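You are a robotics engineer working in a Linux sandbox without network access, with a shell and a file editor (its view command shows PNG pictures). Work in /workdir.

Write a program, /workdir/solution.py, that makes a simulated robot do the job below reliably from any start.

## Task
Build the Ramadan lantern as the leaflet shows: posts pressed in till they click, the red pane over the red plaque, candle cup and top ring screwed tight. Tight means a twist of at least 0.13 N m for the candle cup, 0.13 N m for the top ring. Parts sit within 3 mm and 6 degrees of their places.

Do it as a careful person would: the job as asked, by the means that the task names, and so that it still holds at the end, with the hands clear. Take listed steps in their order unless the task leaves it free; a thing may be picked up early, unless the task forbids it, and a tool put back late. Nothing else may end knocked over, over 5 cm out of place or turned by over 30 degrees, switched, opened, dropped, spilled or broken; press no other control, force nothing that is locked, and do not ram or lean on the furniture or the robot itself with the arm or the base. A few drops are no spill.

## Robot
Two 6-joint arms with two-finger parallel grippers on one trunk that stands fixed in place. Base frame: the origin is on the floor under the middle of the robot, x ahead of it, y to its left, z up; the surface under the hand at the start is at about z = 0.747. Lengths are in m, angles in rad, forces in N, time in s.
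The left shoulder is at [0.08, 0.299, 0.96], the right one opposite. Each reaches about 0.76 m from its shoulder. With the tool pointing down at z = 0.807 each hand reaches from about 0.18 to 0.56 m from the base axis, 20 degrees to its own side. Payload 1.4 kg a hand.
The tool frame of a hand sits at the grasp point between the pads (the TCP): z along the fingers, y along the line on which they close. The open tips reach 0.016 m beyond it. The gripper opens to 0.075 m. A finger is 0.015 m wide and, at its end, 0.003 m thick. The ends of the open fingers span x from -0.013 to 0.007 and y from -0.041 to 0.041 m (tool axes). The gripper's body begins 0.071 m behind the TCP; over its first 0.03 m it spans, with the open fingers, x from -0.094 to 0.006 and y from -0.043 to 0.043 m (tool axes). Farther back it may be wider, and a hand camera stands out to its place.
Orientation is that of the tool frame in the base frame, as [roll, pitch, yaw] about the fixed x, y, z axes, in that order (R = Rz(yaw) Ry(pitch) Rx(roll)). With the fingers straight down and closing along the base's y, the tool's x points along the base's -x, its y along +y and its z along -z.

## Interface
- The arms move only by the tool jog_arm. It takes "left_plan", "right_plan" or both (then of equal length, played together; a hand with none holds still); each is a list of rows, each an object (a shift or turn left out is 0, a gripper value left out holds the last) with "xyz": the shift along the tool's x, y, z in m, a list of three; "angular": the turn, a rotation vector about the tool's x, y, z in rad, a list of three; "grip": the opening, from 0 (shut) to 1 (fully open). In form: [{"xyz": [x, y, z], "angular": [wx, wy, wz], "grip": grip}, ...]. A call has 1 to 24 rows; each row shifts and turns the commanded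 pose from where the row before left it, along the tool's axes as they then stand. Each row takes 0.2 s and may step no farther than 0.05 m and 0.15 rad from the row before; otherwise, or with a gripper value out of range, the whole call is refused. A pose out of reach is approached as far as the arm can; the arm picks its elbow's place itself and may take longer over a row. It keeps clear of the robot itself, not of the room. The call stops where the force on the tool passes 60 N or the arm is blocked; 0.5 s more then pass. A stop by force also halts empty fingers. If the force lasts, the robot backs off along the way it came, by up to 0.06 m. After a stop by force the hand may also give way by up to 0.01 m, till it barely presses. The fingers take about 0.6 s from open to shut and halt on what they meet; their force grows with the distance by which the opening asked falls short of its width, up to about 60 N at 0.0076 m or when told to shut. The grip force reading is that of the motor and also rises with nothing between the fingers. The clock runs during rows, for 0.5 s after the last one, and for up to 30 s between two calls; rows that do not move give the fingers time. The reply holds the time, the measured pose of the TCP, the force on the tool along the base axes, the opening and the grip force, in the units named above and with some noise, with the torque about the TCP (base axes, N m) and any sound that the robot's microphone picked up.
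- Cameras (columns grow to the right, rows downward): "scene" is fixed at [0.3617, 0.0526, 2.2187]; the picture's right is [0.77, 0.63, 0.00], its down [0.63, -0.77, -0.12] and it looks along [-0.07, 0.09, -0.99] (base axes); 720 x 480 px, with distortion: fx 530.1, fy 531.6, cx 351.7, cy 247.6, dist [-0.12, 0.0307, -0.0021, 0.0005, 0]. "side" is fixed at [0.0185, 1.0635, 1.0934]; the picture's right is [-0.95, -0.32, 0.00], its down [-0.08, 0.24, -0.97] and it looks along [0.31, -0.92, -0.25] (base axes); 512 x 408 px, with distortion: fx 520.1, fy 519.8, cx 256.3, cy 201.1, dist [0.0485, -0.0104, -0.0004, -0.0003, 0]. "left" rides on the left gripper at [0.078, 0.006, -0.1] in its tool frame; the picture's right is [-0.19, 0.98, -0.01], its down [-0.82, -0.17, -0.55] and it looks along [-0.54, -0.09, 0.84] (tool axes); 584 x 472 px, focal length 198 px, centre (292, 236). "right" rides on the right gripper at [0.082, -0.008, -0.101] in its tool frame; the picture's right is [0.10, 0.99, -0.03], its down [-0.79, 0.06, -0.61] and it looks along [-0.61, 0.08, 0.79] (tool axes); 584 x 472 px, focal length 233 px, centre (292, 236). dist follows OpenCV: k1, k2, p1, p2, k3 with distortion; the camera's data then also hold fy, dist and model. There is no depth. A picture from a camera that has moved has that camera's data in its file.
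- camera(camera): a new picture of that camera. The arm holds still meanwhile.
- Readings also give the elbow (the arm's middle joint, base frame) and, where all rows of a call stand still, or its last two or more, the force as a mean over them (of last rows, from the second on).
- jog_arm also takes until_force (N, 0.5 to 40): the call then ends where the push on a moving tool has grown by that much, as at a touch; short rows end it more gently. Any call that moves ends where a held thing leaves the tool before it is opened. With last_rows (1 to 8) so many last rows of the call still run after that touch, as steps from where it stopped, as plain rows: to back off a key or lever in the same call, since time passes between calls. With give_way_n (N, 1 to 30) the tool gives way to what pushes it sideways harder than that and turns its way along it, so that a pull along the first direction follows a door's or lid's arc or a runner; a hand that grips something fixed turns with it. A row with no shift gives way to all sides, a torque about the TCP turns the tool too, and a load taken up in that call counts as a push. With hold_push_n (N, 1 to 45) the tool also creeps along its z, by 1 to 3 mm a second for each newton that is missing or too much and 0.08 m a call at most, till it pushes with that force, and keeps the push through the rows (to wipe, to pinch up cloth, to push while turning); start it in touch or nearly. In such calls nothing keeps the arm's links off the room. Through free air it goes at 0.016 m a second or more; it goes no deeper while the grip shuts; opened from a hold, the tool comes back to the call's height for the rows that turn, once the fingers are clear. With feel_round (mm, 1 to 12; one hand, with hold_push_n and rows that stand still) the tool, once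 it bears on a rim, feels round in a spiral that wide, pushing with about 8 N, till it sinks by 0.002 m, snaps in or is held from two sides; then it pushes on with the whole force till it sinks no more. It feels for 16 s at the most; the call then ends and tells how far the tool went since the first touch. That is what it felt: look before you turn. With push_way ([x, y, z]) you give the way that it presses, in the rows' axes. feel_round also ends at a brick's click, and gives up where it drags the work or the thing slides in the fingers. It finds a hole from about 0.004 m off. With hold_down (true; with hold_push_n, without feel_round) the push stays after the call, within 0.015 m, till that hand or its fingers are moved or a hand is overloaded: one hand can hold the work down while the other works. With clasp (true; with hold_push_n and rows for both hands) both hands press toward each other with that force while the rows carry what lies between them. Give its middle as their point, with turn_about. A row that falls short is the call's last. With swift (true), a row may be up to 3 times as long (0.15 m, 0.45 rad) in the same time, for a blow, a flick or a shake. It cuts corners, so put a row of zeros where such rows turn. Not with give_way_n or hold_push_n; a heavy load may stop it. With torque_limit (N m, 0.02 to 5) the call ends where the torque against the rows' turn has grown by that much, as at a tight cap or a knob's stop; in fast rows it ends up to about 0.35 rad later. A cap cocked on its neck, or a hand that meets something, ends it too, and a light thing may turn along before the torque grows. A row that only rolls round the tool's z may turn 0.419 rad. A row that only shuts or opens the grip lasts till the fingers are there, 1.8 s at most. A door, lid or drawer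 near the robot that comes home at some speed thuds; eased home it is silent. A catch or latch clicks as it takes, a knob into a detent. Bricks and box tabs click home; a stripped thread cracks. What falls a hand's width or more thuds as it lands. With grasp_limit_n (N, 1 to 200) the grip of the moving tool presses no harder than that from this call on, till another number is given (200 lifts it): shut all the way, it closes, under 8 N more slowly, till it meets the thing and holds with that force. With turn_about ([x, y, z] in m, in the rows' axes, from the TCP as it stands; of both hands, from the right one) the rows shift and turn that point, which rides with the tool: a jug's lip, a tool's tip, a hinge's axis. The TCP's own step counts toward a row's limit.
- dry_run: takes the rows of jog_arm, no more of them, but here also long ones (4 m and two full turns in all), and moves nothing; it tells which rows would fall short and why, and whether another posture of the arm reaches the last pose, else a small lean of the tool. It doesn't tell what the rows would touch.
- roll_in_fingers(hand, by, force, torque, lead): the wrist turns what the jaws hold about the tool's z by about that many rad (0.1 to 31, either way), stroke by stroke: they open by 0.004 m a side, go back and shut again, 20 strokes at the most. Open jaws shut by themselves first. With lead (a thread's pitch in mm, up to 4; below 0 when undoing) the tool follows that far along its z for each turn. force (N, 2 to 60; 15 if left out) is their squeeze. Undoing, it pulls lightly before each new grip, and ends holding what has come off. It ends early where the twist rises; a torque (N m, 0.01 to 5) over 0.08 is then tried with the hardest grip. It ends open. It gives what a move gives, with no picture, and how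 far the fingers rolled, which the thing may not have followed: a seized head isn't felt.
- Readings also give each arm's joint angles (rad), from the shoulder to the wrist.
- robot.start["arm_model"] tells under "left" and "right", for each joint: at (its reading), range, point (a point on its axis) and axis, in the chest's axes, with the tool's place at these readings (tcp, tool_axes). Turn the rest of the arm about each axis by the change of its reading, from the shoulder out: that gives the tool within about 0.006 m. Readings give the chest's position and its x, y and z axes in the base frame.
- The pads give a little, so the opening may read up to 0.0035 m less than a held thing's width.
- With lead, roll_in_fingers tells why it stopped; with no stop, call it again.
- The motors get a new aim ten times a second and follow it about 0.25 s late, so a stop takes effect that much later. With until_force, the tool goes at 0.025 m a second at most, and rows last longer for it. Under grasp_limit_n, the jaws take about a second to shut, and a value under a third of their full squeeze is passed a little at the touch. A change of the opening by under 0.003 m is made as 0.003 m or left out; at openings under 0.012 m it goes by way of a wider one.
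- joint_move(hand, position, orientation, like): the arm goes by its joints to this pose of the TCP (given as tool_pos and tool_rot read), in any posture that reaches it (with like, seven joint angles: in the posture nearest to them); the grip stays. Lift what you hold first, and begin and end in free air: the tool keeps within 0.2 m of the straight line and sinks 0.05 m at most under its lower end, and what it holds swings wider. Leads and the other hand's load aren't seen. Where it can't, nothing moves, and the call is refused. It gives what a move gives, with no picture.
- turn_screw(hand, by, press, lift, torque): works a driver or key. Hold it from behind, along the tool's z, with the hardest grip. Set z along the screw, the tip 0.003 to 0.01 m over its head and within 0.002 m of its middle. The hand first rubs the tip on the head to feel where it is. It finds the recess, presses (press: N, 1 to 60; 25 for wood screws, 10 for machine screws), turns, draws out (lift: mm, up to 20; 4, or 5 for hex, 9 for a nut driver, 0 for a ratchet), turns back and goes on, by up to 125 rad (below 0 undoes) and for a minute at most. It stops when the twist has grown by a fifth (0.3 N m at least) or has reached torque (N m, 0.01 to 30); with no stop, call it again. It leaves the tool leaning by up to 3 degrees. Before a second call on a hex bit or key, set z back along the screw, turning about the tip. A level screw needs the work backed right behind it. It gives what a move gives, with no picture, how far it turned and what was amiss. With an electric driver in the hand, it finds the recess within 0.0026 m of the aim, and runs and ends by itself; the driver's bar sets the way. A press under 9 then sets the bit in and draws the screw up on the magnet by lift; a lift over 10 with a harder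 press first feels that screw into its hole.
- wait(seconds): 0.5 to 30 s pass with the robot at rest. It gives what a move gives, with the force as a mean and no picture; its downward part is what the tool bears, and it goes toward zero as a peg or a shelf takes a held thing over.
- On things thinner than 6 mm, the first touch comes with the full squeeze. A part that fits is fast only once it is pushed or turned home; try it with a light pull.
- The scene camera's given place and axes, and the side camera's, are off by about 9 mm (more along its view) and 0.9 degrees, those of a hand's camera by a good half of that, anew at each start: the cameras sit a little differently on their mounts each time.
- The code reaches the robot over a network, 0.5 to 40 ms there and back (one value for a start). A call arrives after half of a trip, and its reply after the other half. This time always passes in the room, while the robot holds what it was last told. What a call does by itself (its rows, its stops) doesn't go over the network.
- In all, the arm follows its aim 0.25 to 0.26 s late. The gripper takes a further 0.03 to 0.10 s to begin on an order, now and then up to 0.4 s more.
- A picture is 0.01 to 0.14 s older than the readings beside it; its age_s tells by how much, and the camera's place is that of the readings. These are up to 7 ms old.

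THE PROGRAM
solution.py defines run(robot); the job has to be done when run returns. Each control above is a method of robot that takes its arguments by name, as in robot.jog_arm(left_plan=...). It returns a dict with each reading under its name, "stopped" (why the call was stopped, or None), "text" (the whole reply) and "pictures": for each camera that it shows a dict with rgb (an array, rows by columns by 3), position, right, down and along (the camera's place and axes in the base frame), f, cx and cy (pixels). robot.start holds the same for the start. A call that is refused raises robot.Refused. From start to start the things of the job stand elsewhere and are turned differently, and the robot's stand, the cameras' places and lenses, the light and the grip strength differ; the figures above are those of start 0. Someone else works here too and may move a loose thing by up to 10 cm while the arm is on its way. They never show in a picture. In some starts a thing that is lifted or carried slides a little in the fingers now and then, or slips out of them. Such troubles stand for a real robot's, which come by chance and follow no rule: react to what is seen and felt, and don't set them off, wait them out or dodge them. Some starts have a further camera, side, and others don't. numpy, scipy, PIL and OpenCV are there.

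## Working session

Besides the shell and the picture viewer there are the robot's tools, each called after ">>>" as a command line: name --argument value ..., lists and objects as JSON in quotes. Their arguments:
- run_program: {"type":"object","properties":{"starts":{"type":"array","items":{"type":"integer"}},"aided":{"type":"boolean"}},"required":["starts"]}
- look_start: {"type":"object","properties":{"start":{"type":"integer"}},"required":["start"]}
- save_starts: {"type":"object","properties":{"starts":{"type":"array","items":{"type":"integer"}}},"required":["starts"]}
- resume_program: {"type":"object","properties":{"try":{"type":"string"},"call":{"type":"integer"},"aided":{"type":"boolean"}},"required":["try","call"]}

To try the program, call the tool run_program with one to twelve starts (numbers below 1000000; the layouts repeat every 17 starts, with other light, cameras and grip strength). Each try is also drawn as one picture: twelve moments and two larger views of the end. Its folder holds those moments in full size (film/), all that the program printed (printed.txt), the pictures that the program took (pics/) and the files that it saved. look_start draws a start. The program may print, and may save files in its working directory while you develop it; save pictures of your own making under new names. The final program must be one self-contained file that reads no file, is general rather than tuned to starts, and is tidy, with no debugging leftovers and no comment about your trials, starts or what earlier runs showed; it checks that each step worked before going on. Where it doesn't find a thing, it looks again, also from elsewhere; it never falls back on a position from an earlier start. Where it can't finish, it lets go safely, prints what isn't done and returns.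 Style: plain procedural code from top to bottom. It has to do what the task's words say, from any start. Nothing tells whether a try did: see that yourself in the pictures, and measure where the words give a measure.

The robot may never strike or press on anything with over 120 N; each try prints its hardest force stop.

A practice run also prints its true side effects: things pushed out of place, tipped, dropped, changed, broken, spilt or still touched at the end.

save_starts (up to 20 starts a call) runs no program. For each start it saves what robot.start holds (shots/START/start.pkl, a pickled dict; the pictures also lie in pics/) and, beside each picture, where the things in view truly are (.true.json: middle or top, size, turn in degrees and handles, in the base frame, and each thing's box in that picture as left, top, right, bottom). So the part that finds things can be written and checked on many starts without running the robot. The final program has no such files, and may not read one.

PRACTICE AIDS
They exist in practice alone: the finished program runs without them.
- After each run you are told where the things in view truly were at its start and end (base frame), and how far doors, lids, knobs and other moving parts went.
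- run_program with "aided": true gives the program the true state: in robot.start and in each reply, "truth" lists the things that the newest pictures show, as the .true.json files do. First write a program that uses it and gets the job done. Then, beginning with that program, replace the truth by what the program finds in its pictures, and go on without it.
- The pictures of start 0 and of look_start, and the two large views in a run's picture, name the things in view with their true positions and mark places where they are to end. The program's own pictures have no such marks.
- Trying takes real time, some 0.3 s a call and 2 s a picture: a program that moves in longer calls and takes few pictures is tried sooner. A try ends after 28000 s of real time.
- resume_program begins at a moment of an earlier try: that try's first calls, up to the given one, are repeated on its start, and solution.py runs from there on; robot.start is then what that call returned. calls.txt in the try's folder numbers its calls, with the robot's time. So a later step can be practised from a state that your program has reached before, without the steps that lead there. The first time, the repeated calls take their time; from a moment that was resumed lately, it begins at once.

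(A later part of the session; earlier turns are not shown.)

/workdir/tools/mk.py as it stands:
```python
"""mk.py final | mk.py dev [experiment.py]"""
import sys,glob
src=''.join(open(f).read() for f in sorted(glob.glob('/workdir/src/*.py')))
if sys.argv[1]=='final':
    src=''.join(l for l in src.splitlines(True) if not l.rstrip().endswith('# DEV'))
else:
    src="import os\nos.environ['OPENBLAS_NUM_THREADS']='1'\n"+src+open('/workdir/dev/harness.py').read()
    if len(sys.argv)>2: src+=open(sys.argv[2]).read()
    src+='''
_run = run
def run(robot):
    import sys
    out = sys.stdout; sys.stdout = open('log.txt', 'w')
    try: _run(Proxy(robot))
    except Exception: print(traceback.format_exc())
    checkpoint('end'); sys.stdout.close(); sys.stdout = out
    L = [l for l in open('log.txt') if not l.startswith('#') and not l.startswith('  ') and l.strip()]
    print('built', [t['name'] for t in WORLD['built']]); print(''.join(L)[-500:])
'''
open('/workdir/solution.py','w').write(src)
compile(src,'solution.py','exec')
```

```bash
cd /workdir && cat src/h_steps.py
```

```text
# ---------------------------------------------------------------- looking closer

# How a part or the lantern may have been shifted and turned on the table, and a load in the jaws.
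PART_ASIDE = [(0, 0, 0), *circle(0.005, 0, 6), *circle(0.01, 0, 12), *circle(0.016, 0, 16)]
LANTERN_ASIDE = [(aside, 0) for aside in [*circle(0.006, 0, 5), 0.004 * UP, -0.004 * UP]]
LANTERN_ASIDE += [((0, 0, 0), -0.13 * k) for k in range(-1, 6)]
LANTERN_ASIDE += product(circle(0.013, 0, 8), (0, 0.15, -0.15, -0.3))
LOAD_ASIDE = ([pose(ry(0.045 * k)) for k in range(-9, 10)], [shift(0, 0, 0.003 * k) for k in range(-8, 6)],
              [shift(0.003 * k, y, 0) for k in range(-4, 5) for y in (-0.002, 0.002)],
              [shift(0.0025 * k, 0, 0) @ pose(ry(0.04 * k)) for k in range(-4, 5)])
SEEN = 0.45   # the share of a thing's edges that has to be met


def look_around(hand, points, others, count, known=(), steep=0, floor=0.0):
    """Views of some points from sides as unlike each other, and some known ones, as the hand can find over a floor."""
    options, views, known = viewpoints(hand, points, others, solids_now(OTHER[hand]), floor), [], list(known)
    if reading(hand, 'width') < 0.07:
        set_jaws(hand, OPEN)
    while options and len(views) < count:
        options.sort(key=lambda option: option[0] * abs(option[2][2]) ** steep
                     * min([1.5] + [norm(np.cross(option[2], way) * [1, 1, 3]) for way in known]))
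        _, q, way = options.pop()
        if way_to(hand, q, 0 if views else 20):
            travel(hand, q, 2)
            views.append({**look(hand), 'slack': 1.0})
            known.append(way)
    require(views, f'the {hand} hand finds no place to look from')
    return views


def look_at(points, others, count, floor=0.0, steep=0):
    """Views of some points from the nearer of the empty hands."""
    hands = sorted((hand for hand in HANDS if not ARM[hand]['load']), key=lambda hand: norm(points.mean(0) - foot(hand)))
    park(OTHER[hands[0]])
    return look_around(hands[0], points, others, count, steep=steep, floor=floor)


def loose_parts():
    return [thing for thing in all_but(*WORLD['built'], *(arm['load'] for arm in ARM.values())) if thing['kind'] in GRIPS]


def fit_nearby(thing, views, asides, turn):
    """Fits a part that may have been shifted a little; returns how well its edges and its colour bear it out."""
    before = thing['T']
    return fit_from([shift(*aside) @ before for aside in asides], [thing], views, (3, 3, 1, 0.3, 0.3, turn), (4, 3, 2),
                    bonus=lambda: contrast(thing, views) - 6 * norm((thing['T'] - before)[:3, 3]))


def look_closer(thing):
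    """Fits a part to close views; tells whether it is about where it was thought to be. Notes which of its
    neighbours have gone."""
    views = look_at(skin(thing)[::3], all_but(thing), 3, skin(thing)[:, 2].max())
    before = thing['T']  # DEV
    fit_nearby(thing, views, PART_ASIDE, 6)
    for _ in range(2):
        score = settle(thing, views, hops=20)
    note('closer', thing['name'], score, (thing['T'] - before)[:3, 3] * 1000, np.degrees(rotvec((thing['T'] @ inv(before))[:3, :3])))  # DEV
    keep('closer' + thing['name'], views)  # DEV
    for other in loose_parts():
        plain = [view for view in views if share_seen(view, skin(other)[::3], all_but(other)) > 0.8]
        if other is not thing and plain and norm(middle(other) - middle(thing)) < 0.2:
            other['gone'] = fit([other], plain, (2, 2, 1, 0.3, 0.3, 2), (4, 3, 2))[0] < 0.3
            note('   gone', other['name'], level=1 if other['gone'] else 9)  # DEV
    thing['gone'] = score < 0.62
    return not thing['gone']


def locate(name):
    """Looks for a part where it was last seen, round that place, then all over the bench."""
    spots, views = list(apply(bench()[0], [(x, 0.25, 0) for x in (0.7, 0.45, 0.95, 0.2)])), []
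    if name in THINGS:
        last = np.r_[middle(THINGS[name])[:2], WORLD['table']]
        spots = sorted([last, *spots], key=lambda spot: norm(spot - last))
        if look_closer(THINGS[name]):
            return THINGS[name]
    for spot in spots:
        views += look_at(spot + circle(0.14, 0.02), [], 6, WORLD['table'] + 0.135, steep=2)
        keep('search' + name, views)  # DEV
        if not find_parts([name], views, patch_around(spot, 0.21), fallen=True) and look_closer(THINGS[name]):
            return THINGS[name]
    require(False, f'the {name} is not to be seen')


def on_table(T):
    return pose(rz(bearing(T[:, 0])), [*T[:2, 3], WORLD['table']])


def find_lantern():
    """Finds the lantern anew, from over it, when it has been moved."""
    built, before = WORLD['built'], THINGS['plinth']['T']
    top = max(skin(thing)[:, 2].max() for thing in built)
    views = look_at(before[:3, 3] + circle(0.14, 0.02), [], 6, top, steep=1)
    keep('lantern', views)  # DEV
    move_to(built, raised(before, -1))
    patch = patch_around(before[:3, 3], 0.21)
    places = places_by_body('plinth', [np.eye(3)], patch, colour_volume(views, 'brass', patch, LAYERS) ** 3)
    starts = [on_table(T) @ pose(rz(k * QUARTER)) for T in [before, *places] for k in range(4)]
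    score = fit_from(starts, built, views[:3], (6, 6, 2, 0.3, 0.3, 15), (8, 6, 4, 3, 2),
                     bonus=lambda: 0.04 * (built[0]['T'][:3, 0] @ before[:3, 0] - 1))
    note('found lantern', score, (built[0]['T'] - before)[:3, 3] * 1000)  # DEV
    built[0]['gone'] = score < SEEN or not (turn_to_plaque(views) or built[0]['T'][:3, 0] @ before[:3, 0] > 0.9)
    if built[0]['gone']:
        move_to(built, before)
    require(not built[0]['gone'], 'the lantern or its plaque is not to be seen')


def register(views):
    """Fits the lantern to each view in turn, and moves the earlier views along with it."""
    plinth, built, first, scores = THINGS['plinth'], WORLD['built'], THINGS['plinth']['T'], []
    for n, view in enumerate(views):
        before, top = plinth['T'], middle(built[-1])
        starts = [before] + [on_table(before) @ pose(rz(turn), aside) for aside, turn in LANTERN_ASIDE]
        scores.append(fit_from(starts, built, [view], (4, 4, 2, 0.4, 0.4, 3), enough=0.74,
                               bonus=lambda: np.interp(norm(middle(built[-1]) - top), [0.003, 0.013], [0, -0.15])))
        note('   lantern', view['hand'], WORLD['fits'], scores[n], (plinth['T'] - before)[:3, 3] * 1000, np.degrees(rotvec((plinth['T'] @ inv(before))[:3, :3])), level=2)  # DEV
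        if scores[n] < SEEN:
            move_to(built, before)
            keep('nolantern', views)  # DEV
        for earlier in views[:n]:
            earlier['T'] = plinth['T'] @ inv(before) @ earlier['T']
        for hand in {earlier['hand'] for earlier in views[:n]} - {view['hand']}:
            ARM[hand]['amend'] = plinth['T'] @ inv(before) @ ARM[hand]['amend']
    plinth['gone'] = np.mean(scores) < SEEN
    if plinth['gone']:
        move_to(built, first)
    require(not plinth['gone'], 'the lantern is not where it was')
    return views


def measure_load(hand, views, anew):
    """Measures how the load lies in the hand; anew, by trying each way in which it can move between the pads."""
    thing, T = ARM[hand]['load'], tool(hand)
    before, outside, pad = thing['T'], skin(thing), apply(T, PAD * UP)
    spread = (2, 1.5, 2, 1.2, 3, 10 if thing['kind'] in ('ring', 'roof') else 2)

    def moved():
        return norm(skin(thing) - outside).mean()

    def bonus():
        loose = distance([pad], solids_of([thing]))[0] > 0.006
        return contrast(thing, views) / 2 * (thing['kind'] != 'candle') - np.interp(moved(), [0.002, 0.006], [0, 0.04]) - loose

    for n, moves in enumerate([[pose()], *LOAD_ASIDE * 3 * anew]):
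        across = unit(np.cross(T[:3, 1], thing['T'][:3, 2]))
        pads = pose(np.column_stack([across, T[:3, 1], np.cross(across, T[:3, 1])]), pad)
        if n <= len(LOAD_ASIDE) or moved() > 0.003:
            starts = [pads @ move @ inv(pads) @ thing['T'] for move in moves]
            score = fit_from(starts, [thing], views, spread, (3.5, 2, 1.5), pads, bonus=bonus)
    slid = inv(before) @ thing['T']
    note('   held', int(anew), score, slid[:3, 3] * 1000, np.degrees(rotvec(slid[:3, :3])), level=2)  # DEV
    keep('measure', views)  # DEV
    require(score > 0.35, f"the {thing['name']} can't be made out in the hand")
    thing['hold'] = inv(T) @ thing['T']
    require(moved() < 0.012, f"the {thing['name']} has slid in the jaws")


def measure(hand, anew=False):
    """Measures with both cameras where the lantern stands and how the load lies in the hand."""
    measure_load(hand, register([look(OTHER[hand]), look(hand)]), anew)


def on_plinth(seats):
    return [THINGS['plinth']['T'] @ seat for seat in seats]


def misfit(thing, seat):
    """Where a part's foot is, seen from its seat."""
    return (inv(THINGS['plinth']['T'] @ seat) @ thing['T'])[:3, 3]


# ---------------------------------------------------------------- taking and passing

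def rise(hand, height, way=UP):
    """Draws the tool away in a straight line, as far as the arm allows."""
    T = ARM[hand]['goal']
    while height > 0 and joints_for(hand, shift(*0.005 * way) @ T, 0.01) is not None:
        T, height = shift(*0.005 * way) @ T, height - 0.005
    if T is not ARM[hand]['goal']:
        glide(hand, T)


def way_out(hand, T, thing, way):
    """How far the open jaws have to go from a pose to be clear of a part."""
    jaws, own, back = apply(T, gripper(hand, 0)['skin']), solids_of([thing]), APPROACH
    while distance(jaws + back * way, own).min() < 0.01 and joints_for(hand, shift(*(back + 0.005) * way) @ T) is not None:
        back += 0.005
    return back


def close_on(thing, option, way):
    """Comes to a part against a way, looks at it once more unless the other hand holds it, and grips it."""
    hand, T = option['hand'], thing['T'] @ option['at']
    set_jaws(hand, option['opening'])
    back = way_out(hand, T, thing, way)
    WORLD['missed'].append(T)
    travel(hand, joints_for(hand, shift(*back * way) @ T, 0.01), 2)
    if not holder():
        views = [look(hand)]
        before = thing['T']  # DEV
        score = fit_nearby(thing, views, PART_ASIDE[:7], 1)
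        note('pregrasp', score, contrast(thing, views), (thing['T'] - before)[:3, 3] * 1000)  # DEV
        keep('pregrasp', views)  # DEV
        require(score > 0.66 - 0.1 * len(WORLD['missed']), f"the {thing['name']} is no longer there")
        T = thing['T'] @ option['at']
    home_in(hand, shift(*(back - 0.007) * way) @ T, 1.5 * MM)
    home_in(hand, shift(*0.005 * way) @ T, 0.8 * MM)
    glide(hand, T, 0.003)
    set_jaws(hand, 0, 30 if thing['kind'] == 'candle' else 200)
    brief(hand, 'gripped', option['width'])  # DEV
    width, aside = reading(hand, 'width'), (inv(tool(hand)) @ T)[:3, 3] * [1, 0, 1]
    require(width > 0.001 and abs(width + 0.0008 - option['width']) < 0.004, f"the {thing['name']} isn't in the jaws")
    WORLD['missed'].clear()
    thing.update(hold=shift(*aside) @ option['hold'], width=width, fast=False)
    ARM[OTHER[hand]]['load'], ARM[hand]['load'] = None, thing


def let_go(hand, thing, way=UP):
    """Opens the jaws, wide where they have to pass the ring's loop, and draws them off a part."""
    ARM[hand]['load'] = None
    set_jaws(hand, STROKE_OPENING if thing['kind'] == 'ring' and thing['T'][2, 2] > 0.7 else reading(hand, 'width') + 0.012)
    rise(hand, way_out(hand, tool(hand), thing, way), way)


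def hand_over(giver, option, T):
    """Holds the load out at a pose, where the other hand looks at it and takes it."""
    thing, taker = ARM[giver]['load'], option['hand']
    note('handover', giver, apply(option['at'], PAD * UP) * 1000, option['at'][:3, 2])  # DEV
    park(taker)
    travel(giver, joints_for(giver, T), 2)
    measure_load(giver, look_around(taker, skin(thing)[::3], all_but(thing), 3), anew=True)
    close_on(thing, option, -(thing['T'] @ option['at'])[:3, 2])
    let_go(giver, thing, -tool(giver)[:3, 2])
    park(giver)


def put_down(hand, T):
    note('putdown', T[:3, 3], T[:3, 2])  # DEV
    park(OTHER[hand])
    travel(hand, joints_for(hand, raised(T, APPROACH)))
    home_in(hand, raised(T, 0.006), MM)
    glide(hand, T, 0.002, still=1)
    let_go(hand, ARM[hand]['load'])


def holder():
    return next((hand for hand in HANDS if ARM[hand]['load']), None)


def regrip(seats):
    """Passes the load to the other hand, or sets it down another way round, if it can't be put in as it is held.
    Tells whether it did."""
    hand = holder()
    thing = ARM[hand]['load']
    cost = place_option(thing['kind'], hand, thing['hold'], seats, obstacles(all_but(thing)))[0]
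    if cost < HAND_OVER:
        return False
    meeting = hand_over_option(thing, hand, seats) if thing['kind'] in LONG else None
    if meeting:
        hand_over(hand, *meeting)
        return True
    better, T = (np.inf, None) if thing['kind'] == 'pane' else resting_option(thing, hand, seats)
    if better < cost:
        put_down(hand, T)
    return better < cost


# ---------------------------------------------------------------- placing

def bring(hand, seats):
    """Carries the load over the handiest of some seats, turned as suits the hand, and sets the other camera on it."""
    thing = ARM[hand]['load']
    park(OTHER[hand])
    cost, T = place_option(thing['kind'], hand, thing['hold'], seats, room_for(hand))
    require(cost < np.inf, f"the {thing['name']} can't be put in with this grip")
    travel(hand, joints_for(hand, raised(T @ inv(thing['hold']), DEPTH[thing['kind']] * WORLD['mm'] + 0.02)))
    points = apply(thing['T'], np.vstack([square(0.01, 0.01), square(0.01, -0.015), square(0.03, -0.01)]))
    own = unit(points.mean(0) - (tool(hand) @ ARM[hand]['mount'])[:3, 3])
    look_around(OTHER[hand], points, all_but(thing), 1, [own])
    return inv(THINGS['plinth']['T']) @ T


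def over(hand, seat, height):
    """The tool's pose that holds the load at a height over its seat."""
    return THINGS['plinth']['T'] @ raised(seat, height) @ inv(ARM[hand]['load']['hold'])


def start_in(hand, seat):
    """Sets the load into the mouth of its seat."""
    thing = ARM[hand]['load']
    mouth = DEPTH[thing['kind']] * WORLD['mm']
    measure(hand, anew=True)
    home_in(hand, over(hand, seat, mouth + 0.005), MM)
    for tries in range(6):
        measure(hand, anew=tries == 2)
        note('   at', misfit(thing, seat) * 1000 - [0, 0, mouth * 1000])  # DEV
        aside = shift(*rz(2.4 * tries)[:, 0] * 0.5 * MM * np.sqrt(tries)) @ seat
        home_in(hand, over(hand, aside, mouth + 0.002))
        glide(hand, over(hand, aside, mouth - 0.005), MM, still=1)
        brief(hand, '   tap', misfit(thing, seat) * 1000 - [0, 0, mouth * 1000])  # DEV
        measure(hand)
        note('   seen', misfit(thing, seat) * 1000 - [0, 0, mouth * 1000])  # DEV
        if misfit(thing, seat)[2] < mouth - 0.0025 and norm(misfit(thing, seat)[:2]) < 0.003:
            return
        glide(hand, over(hand, seat, mouth + 0.004))
    require(False, f"the {thing['name']} doesn't go in")


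def push_home(hand, seat):
    """Lowers the load to the bottom of its seat; a post is pressed till it clicks."""
    thing = ARM[hand]['load']
    for height in misfit(thing, seat)[2] * np.array([0.92, 0.8, 0.55, 0.25, 0] if thing['kind'] == 'pane' else [0]):
        glide(hand, over(hand, seat, height), 0.003)
        brief(hand, '   down', misfit(thing, seat) * 1000)  # DEV
        require(misfit(thing, seat)[2] < height + 0.005, f"the {thing['name']} sticks")
    if thing['kind'] == 'post':
        for force in (6, 11, 17, 24, 32, 40, 48):
            if not thing['fast']:
                glide(hand, over(hand, seat, 0), force=force, still=1)
                brief(hand, '   press', force)  # DEV
        glide(hand, over(hand, seat, 0))
        require(thing['fast'], f"the {thing['name']} doesn't click")


def seen_in_seat(thing, seat, views):
    """Whether some views show a part in its seat. If so, and if it has clicked where it should, it counts as
    part of the lantern from now on."""
    before, nut = thing['T'], thing['kind'] in SCREWED
    register(views)
    starts = [seat @ pose(rz(k * np.pi / 6), 0.004 * UP) for k in range(6)] if nut else [seat]
    score = fit_from([before, *on_plinth(starts)], [thing], views, (2, 2, 4, 1.5, 1.5, 6)) + contrast(thing, views)
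    off = inv(*on_plinth([seat])) @ thing['T']
    note('seated', thing['name'], score, off[:3, 3] * 1000, np.degrees(rotvec(off[:3, :3])))  # DEV
    keep('seated' + thing['name'], views)  # DEV
    sits = norm(off[:2, 3]) < 0.004 and off[2, 3] < (0.0075 if nut else 0.003) and off[2, 2] > np.cos(0.1)
    if score < SEEN + 0.07 or not sits or thing['kind'] == 'post' and not thing['fast']:
        thing['T'] = before if score < SEEN + 0.07 else thing['T']
        return False
    thing['T'] = THINGS['plinth']['T'] @ seat @ (pose(rz(bearing(off[:, 0])), off[2, 3] * UP) if nut else pose())
    WORLD['built'].append(thing)
    return True


def left_in_seat(thing, seats):
    """Looks from all sides whether a part that left the hand near one of some seats sits in it."""
    for seat, T in zip(seats, on_plinth(seats)):
        if 'hold' in thing and norm((T - thing['T'])[:2, 3]) < 0.025:
            return seen_in_seat(thing, seat, look_at(skin({**thing, 'T': T})[::3], all_but(thing), 3))
    return False


def pick_up(name, seats):
    """Finds a part and takes it in the grasp that suits some seats best."""
    thing = locate(name)
    for other in loose_parts():
        if other.get('gone'):
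            locate(other['name'])
    cost, option = transfer(thing['kind'], pick_options(thing), seats, obstacles(all_but(thing)))
    require(cost < np.inf, f'no hand can take the {name}')
    note('option', cost, option['hand'], np.degrees(np.arccos(-option['at'][2, 2])), apply(option['at'], PAD * UP) / WORLD['mm'])  # DEV
    hand = option['hand']
    park(OTHER[hand])
    close_on(thing, option, UP)
    glide(hand, raised(ARM[hand]['goal'], 0.025), 0.004)
    rise(hand, 0.1)


def put_on(name):
    """Takes a part and puts it into its seat."""
    seats = seats_for(name)
    if not holder() and name in THINGS and left_in_seat(THINGS[name], seats):
        return
    for _ in range(4):
        if not holder():
            pick_up(name, on_plinth(seats))
        if not regrip(on_plinth(seats)):
            break
    hand, thing = holder(), THINGS[name]
    require(hand, f'no good grip on the {name} is found')
    seat = bring(hand, on_plinth(seats))
    checkpoint('over' + name, (hand, seat))  # DEV
    start_in(hand, seat)
    if name in SCREWED:
        thing['fast'] = True
        twist(hand, middle(thing), FIRST_TURN, 3)
        glide(hand, ARM[hand]['goal'])
    else:
        push_home(hand, seat)
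    let_go(hand, thing)
    require(seen_in_seat(thing, seat, [look(OTHER[hand]), look(hand)]), f"the {name} doesn't seem to sit right")
    tell(thing['kind'], name, 'plinth')  # DEV


# ---------------------------------------------------------------- screwing

TIGHT = 0.25   # N m more than it takes to run a nut down; the job asks for 0.13


def grip_point(thing):
    return apply(thing['T'], (GRIPS['cup'][0][0] if thing['kind'] == 'cup' else LOOP_MIDDLE + 2) * WORLD['mm'] * UP)


def reach_for(hand, thing, heading, tilt):
    """Brings the open jaws round the cup or the ring on the lantern."""
    park(OTHER[hand])
    set_jaws(hand, STROKE_OPENING)
    travel(hand, joints_for(hand, raised(grasp(grip_point(thing), heading, tilt), APPROACH), 0.01))
    register([look(hand)])
    glide(hand, raised(grasp(grip_point(thing), heading, tilt), APPROACH - 0.005))
    glide(hand, grasp(grip_point(thing), heading, tilt), 0.008)


def get_hold(hand, thing, heading, tilt):
    """Grips the cup or the ring on its stud. The jaws turn the ring's loop flat or crosswise to them."""
    views = register([look(hand)])
    before = thing['T']  # DEV
    score = fit([thing], views, (0.01, 0.01, 1, 0.01, 0.01, 5), frame=thing['T'])[0]
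    note('   on stud', score, misfit(thing, seat_of(thing['name'])) * 1000, np.degrees(rotvec((thing['T'] @ inv(before))[:3, :3])))  # DEV
    keep('stud', views)  # DEV
    tell(thing['name'], 'plinth')  # DEV
    home_in(hand, grasp(grip_point(thing), heading, tilt), 0.8 * MM)
    set_jaws(hand, 0)
    require(score > 0.2 and reading(hand, 'width') > 0.002, f"the {thing['name']} isn't in the jaws")
    thing['T'] = thing['T'] @ pose(rz(heading + QUARTER * (reading(hand, 'width') > 0.02) - bearing(thing['T'][:, 0])))


def stroke(hand, thing, angle, torques, snug=False):
    """Turns a nut by up to an angle, in short steps once it is snug. A push keeps the plinth from turning along.
    Returns how far it was turned and whether it is tight."""
    turned, excess, push = 0, [0, 0], 22
    while turned < angle - 0.01 and sum(excess[-2:]) < 2 * TIGHT:
        free = excess[-1] < 0.08 and not snug
        step, push = min(0.37 if free else 0.05, angle - turned), min(push + 2 * (not free), 38)
        twist(hand, grip_point(thing), step, 10 if free else push)
        thing['T'], turned = thing['T'] @ pose(rz(-step)), turned + step
        torques.append(reading(hand, 'wrist_torque')[2])
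        excess.append(torques[-1] - min(np.median(torques + [0.05] * 20), 0.1))
    note('stroke', hand, angle, torques[2 - len(excess):], reading(hand, 'width'), reading(hand, 'force'))  # DEV
    twist(hand, grip_point(thing), -0.1 * excess[-1])
    return turned - 0.1 * excess[-1], sum(excess[-2:]) >= 2 * TIGHT


def screw_tight(name):
    thing, torques = THINGS[name], []
    room = obstacles(all_but(thing))
    (worth, tilt, first, last), hand = max((stroke_option(hand, grip_point(thing), room), hand) for hand in HANDS)
    note('strokes', hand, worth, tilt)  # DEV
    require(worth > 0, f'no hand can turn the {name}')
    heading = (first + last) / 2
    reach_for(hand, thing, heading, tilt)
    for _ in range(30):
        start = first - (first - bearing(thing['T'][:, 0])) % QUARTER * (name == 'ring')
        twist(hand, grip_point(thing), heading - start)
        get_hold(hand, thing, start, tilt)
        turned, tight = stroke(hand, thing, start - last, torques)
        heading = start - turned
        set_jaws(hand, STROKE_OPENING)
        if tight:
            twist(hand, grip_point(thing), heading - (first + last) / 2)
            rise(hand, 0.04)
            fit([thing], register([look(hand)]), (0.01, 0.01, 1, 0.01, 0.01, 5), frame=thing['T'])
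            tell(name, 'plinth', 'roof')  # DEV
            note('down by', misfit(thing, seat_of(name)) * 1000)  # DEV
            require(misfit(thing, seat_of(name))[2] < 0.0035, f'the {name} jams before it is down')
            return
    require(False, f"the {name} doesn't get tight")


def move_plinth():
    """Carries the plinth by its cup, just over the table, to where the hands reach it well. Turns it clockwise
    only, and feels whether the cup is still tight."""
    plinth, cup, spot = THINGS['plinth'], THINGS['cup'], building_spot()
    room, ways = obstacles(all_but(plinth, cup)), []
    for hand, tilt, turn in product(HANDS, (0.25, 0, 0.5, 0.75), np.linspace(-1.8, 1.8, 13)):
        heading = bearing(middle(cup) - foot(hand)) + turn
        at = inv(plinth['T']) @ grasp(grip_point(cup), heading, tilt)
        cost = sum(cost_of(hand, T @ at, (0, APPROACH), STROKE_OPENING, room)
                   for T in (plinth['T'], spot, spot @ pose(rz(-FIRST_TURN))))
        ways.append((cost + (tilt - 0.25) ** 2 + 0.02 * turn ** 2, hand, heading, tilt))
    cost, hand, heading, tilt = min(ways)
    note('slide', cost, hand, (spot - plinth['T'])[:3, 3] * 1000, rotvec((spot @ inv(plinth['T']))[:3, :3]))  # DEV
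    if cost < np.inf:
        reach_for(hand, cup, heading, tilt)
        get_hold(hand, cup, heading, tilt)
        at = inv(plinth['T']) @ ARM[hand]['goal']
        for T in (raised(plinth['T'], 0.008), raised(spot, 0.008), spot):
            glide(hand, T @ at, 0.006)
            move_to(WORLD['built'], on_table(tool(hand) @ inv(at)))
            brief(hand, 'carried', off_goal(hand) * 1000)  # DEV
        _, tight = stroke(hand, cup, FIRST_TURN, [], snug=True)
        let_go(hand, cup)
        register([look(hand)])
        tell('cup', 'plinth')  # DEV
        require(tight, 'the cup has come loose')


# ---------------------------------------------------------------- the job

def back_off():
    """Lifts the hands clear; they let go of all but a loose load."""
    for hand in sorted(HANDS, key=lambda hand: bool(ARM[hand]['load'])):
        load, fingers = ARM[hand]['load'], apply(tool(hand), [PAD * UP])
        nearest = min(THINGS.values(), key=lambda thing: distance(fingers, solids_of([thing]))[0], default=None)
        if load and not load['fast']:
            rise(hand, max(skin(thing)[:, 2].max() for thing in WORLD['built']) + 0.03 - skin(load)[:, 2].min())
        elif nearest and distance(fingers, solids_of([nearest]))[0] < 0.025:
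            let_go(hand, nearest, -tool(hand)[:3, 2] if nearest is ARM[OTHER[hand]]['load'] else UP)


def persist(step, *arguments, tries=8):
    """Does a step, and begins it anew if something goes wrong; tells whether it got done."""
    for _ in range(tries):
        try:
            back_off()
            if WORLD['built'] and THINGS['plinth'].get('gone'):
                find_lantern()
            step(*arguments)
            return True
        except (RuntimeError, WORLD['robot'].Refused) as trouble:
            print(f'Trouble: {trouble}.')
            WORLD['troubles'] += 1
            checkpoint(f"trouble{DEV['calls']}")  # DEV
    return False


def leave():
    """Sets down what a hand still holds, and takes the hands away."""
    if holder():
        cost, T = resting_option(ARM[holder()]['load'], holder())
        require(cost < np.inf, 'there is no place to set the load down')
        put_down(holder(), T)
    for hand in HANDS:
        park(hand)


def mount(name):
    WORLD['built'] = [thing for thing in WORLD['built'] if thing['name'] != name]
    put_on(name)
    if name in SCREWED:
        screw_tight(name)


def build():
    """Puts the parts on in the leaflet's order; returns those that it couldn't."""
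    posts = sorted(POSTS, key=lambda name: min(norm(middle(THINGS[name]) - foot(hand)) for hand in HANDS) if name in THINGS else 1)
    names = ['cup', 'candle', *posts, *WORLD['panes'], 'roof', 'ring']
    for n, name in enumerate(names):
        if name in WORLD.setdefault('done', []): continue  # DEV
        done = persist(mount, name)
        if done and name == 'cup':
            done = persist(move_plinth, tries=2) or persist(mount, name)
        if not done:
            return names[n:]
        WORLD['done'].append(name)  # DEV
        checkpoint(name)  # DEV
    return []


def run(robot):
    wake(robot)
    undone = build() if persist(survey, []) else ['whole lantern']
    persist(leave)
    print('Not done: the ' + ', '.join(undone) + '.' if undone else 'The lantern is built.')
```

```bash
cd /workdir && python3 tools/mk.py dev && (python3 tools/t3.py 0 1 2 3 4 5 6 7 8 > view/t3a.txt 2>&1 & python3 tools/t3.py 9 10 11 12 13 14 15 16 > view/t3b.txt 2>&1; wait); cat view/t3a.txt view/t3b.txt
```

```text
0 45 cupstroke 3.6 [29s move 40 r [320, 484]] ye 1.7r25@100 gr 1.0r25 bl 1.7r35@100 re 1.0l25 ri 3.2l69 gap3.0 y0.13 stroke 3.6
1 25 cupstroke 3.6 [11s move 161 r [336, 460]] gr 1.6r35@100 ye 0.7r25 bl 2.0r35 ri 4.3l104 gap14.6 y-0.00 lay 3.6 l82 up-0.2 (6s) stroke 3.2
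2 35 cupstroke 3.6 [22s move 149 r [448, 386]] gr 0.7r25 bl 2.0r24@100 ye 0.8r25 re 0.7r25 ri 3.3l75 gap3.6 y-0.00 stroke 2.8
3 30 cupstroke 3.6 [12s move 85 r [352, 739]] gr 2.4l45@100 bl 2.1l45@100 ye 1.5l35@100 re 4.0l67 gap31.8 y-0.01 ->r55(4s) ->l52@100(4s) ri 2.9l82 stroke 3.6
4 28 cupstroke 3.6 [10s move 104 r [348, 784]] ca 4.7l63 gap2.1 y-0.00 ye 3.1l45@100 gap21.6 y0.00 gr 3.9l67 gap18.2 y0.00 ->r65(2s) ->l35(2s) bl 3.6l60 gap17.8 y0.00 ->r65(2s) ->l35(2s) re 2.6l45@100 ri 3.2l-60 gap4.0 y-0.07 stroke 3.2
5 55 cupstroke 3.6 [35s move 160 r [353, 437]] gr 2.4r24@100 bl 1.4r25 ye 1.1r15 re 1.0r15 ri 5.3l-68 gap-0.7 y0.29 stroke 3.6
6 16 cupstroke 3.6 [9s move 89 r [330, 825]] bl 0.7l25 ye 2.3l45@100 gr 0.8l25 re 1.8l35 ri 2.7l75 stroke 3.6
7 23 cupstroke 3.6 [14s move 178 r [373, 460]] bl 1.0r25 gr 1.5r35@100 re 1.5r35@100 ri 5.2l-90 gap3.7 y0.00 lay 2.7 l90 up-0.2 (3s) stroke 2.8
8 29 cupstroke 3.6 [16s move 63 r [331, 780]] bl 1.5l27 ye 0.8l25 gr 3.3l52@100 gap29.6 y0.00 re 1.7l35 ri 11.3l73 gap-4.6 y0.40 stroke 3.2
9 35 cupstroke 3.6 [13s move 77 r [338, 768]] ca 0.9l45 ye 4.8l50 gap9.3 y-0.00 ->r55(4s) ->l48@100(4s) gr 2.1l45@100 bl 5.1l68s11 gap12.1 y-0.00 ->r55(3s) ->l52@100(4s) re 1.6l35@100 ri 2.7l82 stroke 3.0
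10 39 cupstroke 3.6 [24s move 126 r [353, 391]] ye 1.9r24@100 bl 0.7r25 re 1.2r25 ri 2.9l75 stroke 2.8
11 27 cupstroke 3.6 [16s move 147 r [344, 407]] ye 2.3r35@100 gr 1.1r25 re 0.8r25 ri 4.3l104 gap10.9 y-0.00 lay 3.2 r82 up0.1 (5s) stroke 3.2
12 13 cupstroke 2.0 [7s move 168 r [385, 476]] ye 2.0r35@100 gr 1.6r35@100 bl 1.0r25 re 0.9r25 ri 2.8l82 stroke 3.2
13 17 cupstroke 3.6 [11s move 149 r [368, 444]] bl 1.2r25 gr 0.9r25 ye 0.9r25 re 0.9r25 ri 2.8l90 stroke 3.6
14 17 cupstroke 3.6 [10s move 130 r [357, 415]] gr 1.4r25@100 bl 1.0r25 ye 1.0r25 re 1.0r25 ri 3.6l-41 gap-0.2 y-0.16 stroke 3.6
15 24 cupstroke 3.6 [17s move 160 r [348, 400]] bl 0.9r15 ye 0.9r25 gr 0.8r25 re 0.8r25 ri 3.4l-63 gap3.7 y-0.05 stroke 3.6
16 23 cupstroke 3.6 [15s move 194 r [350, 433]] gr 0.8r25 bl 0.7r25 ye 1.1r25 re 0.7r25 ri 3.0l82 gap2.9 y-0.00 stroke 3.2
```

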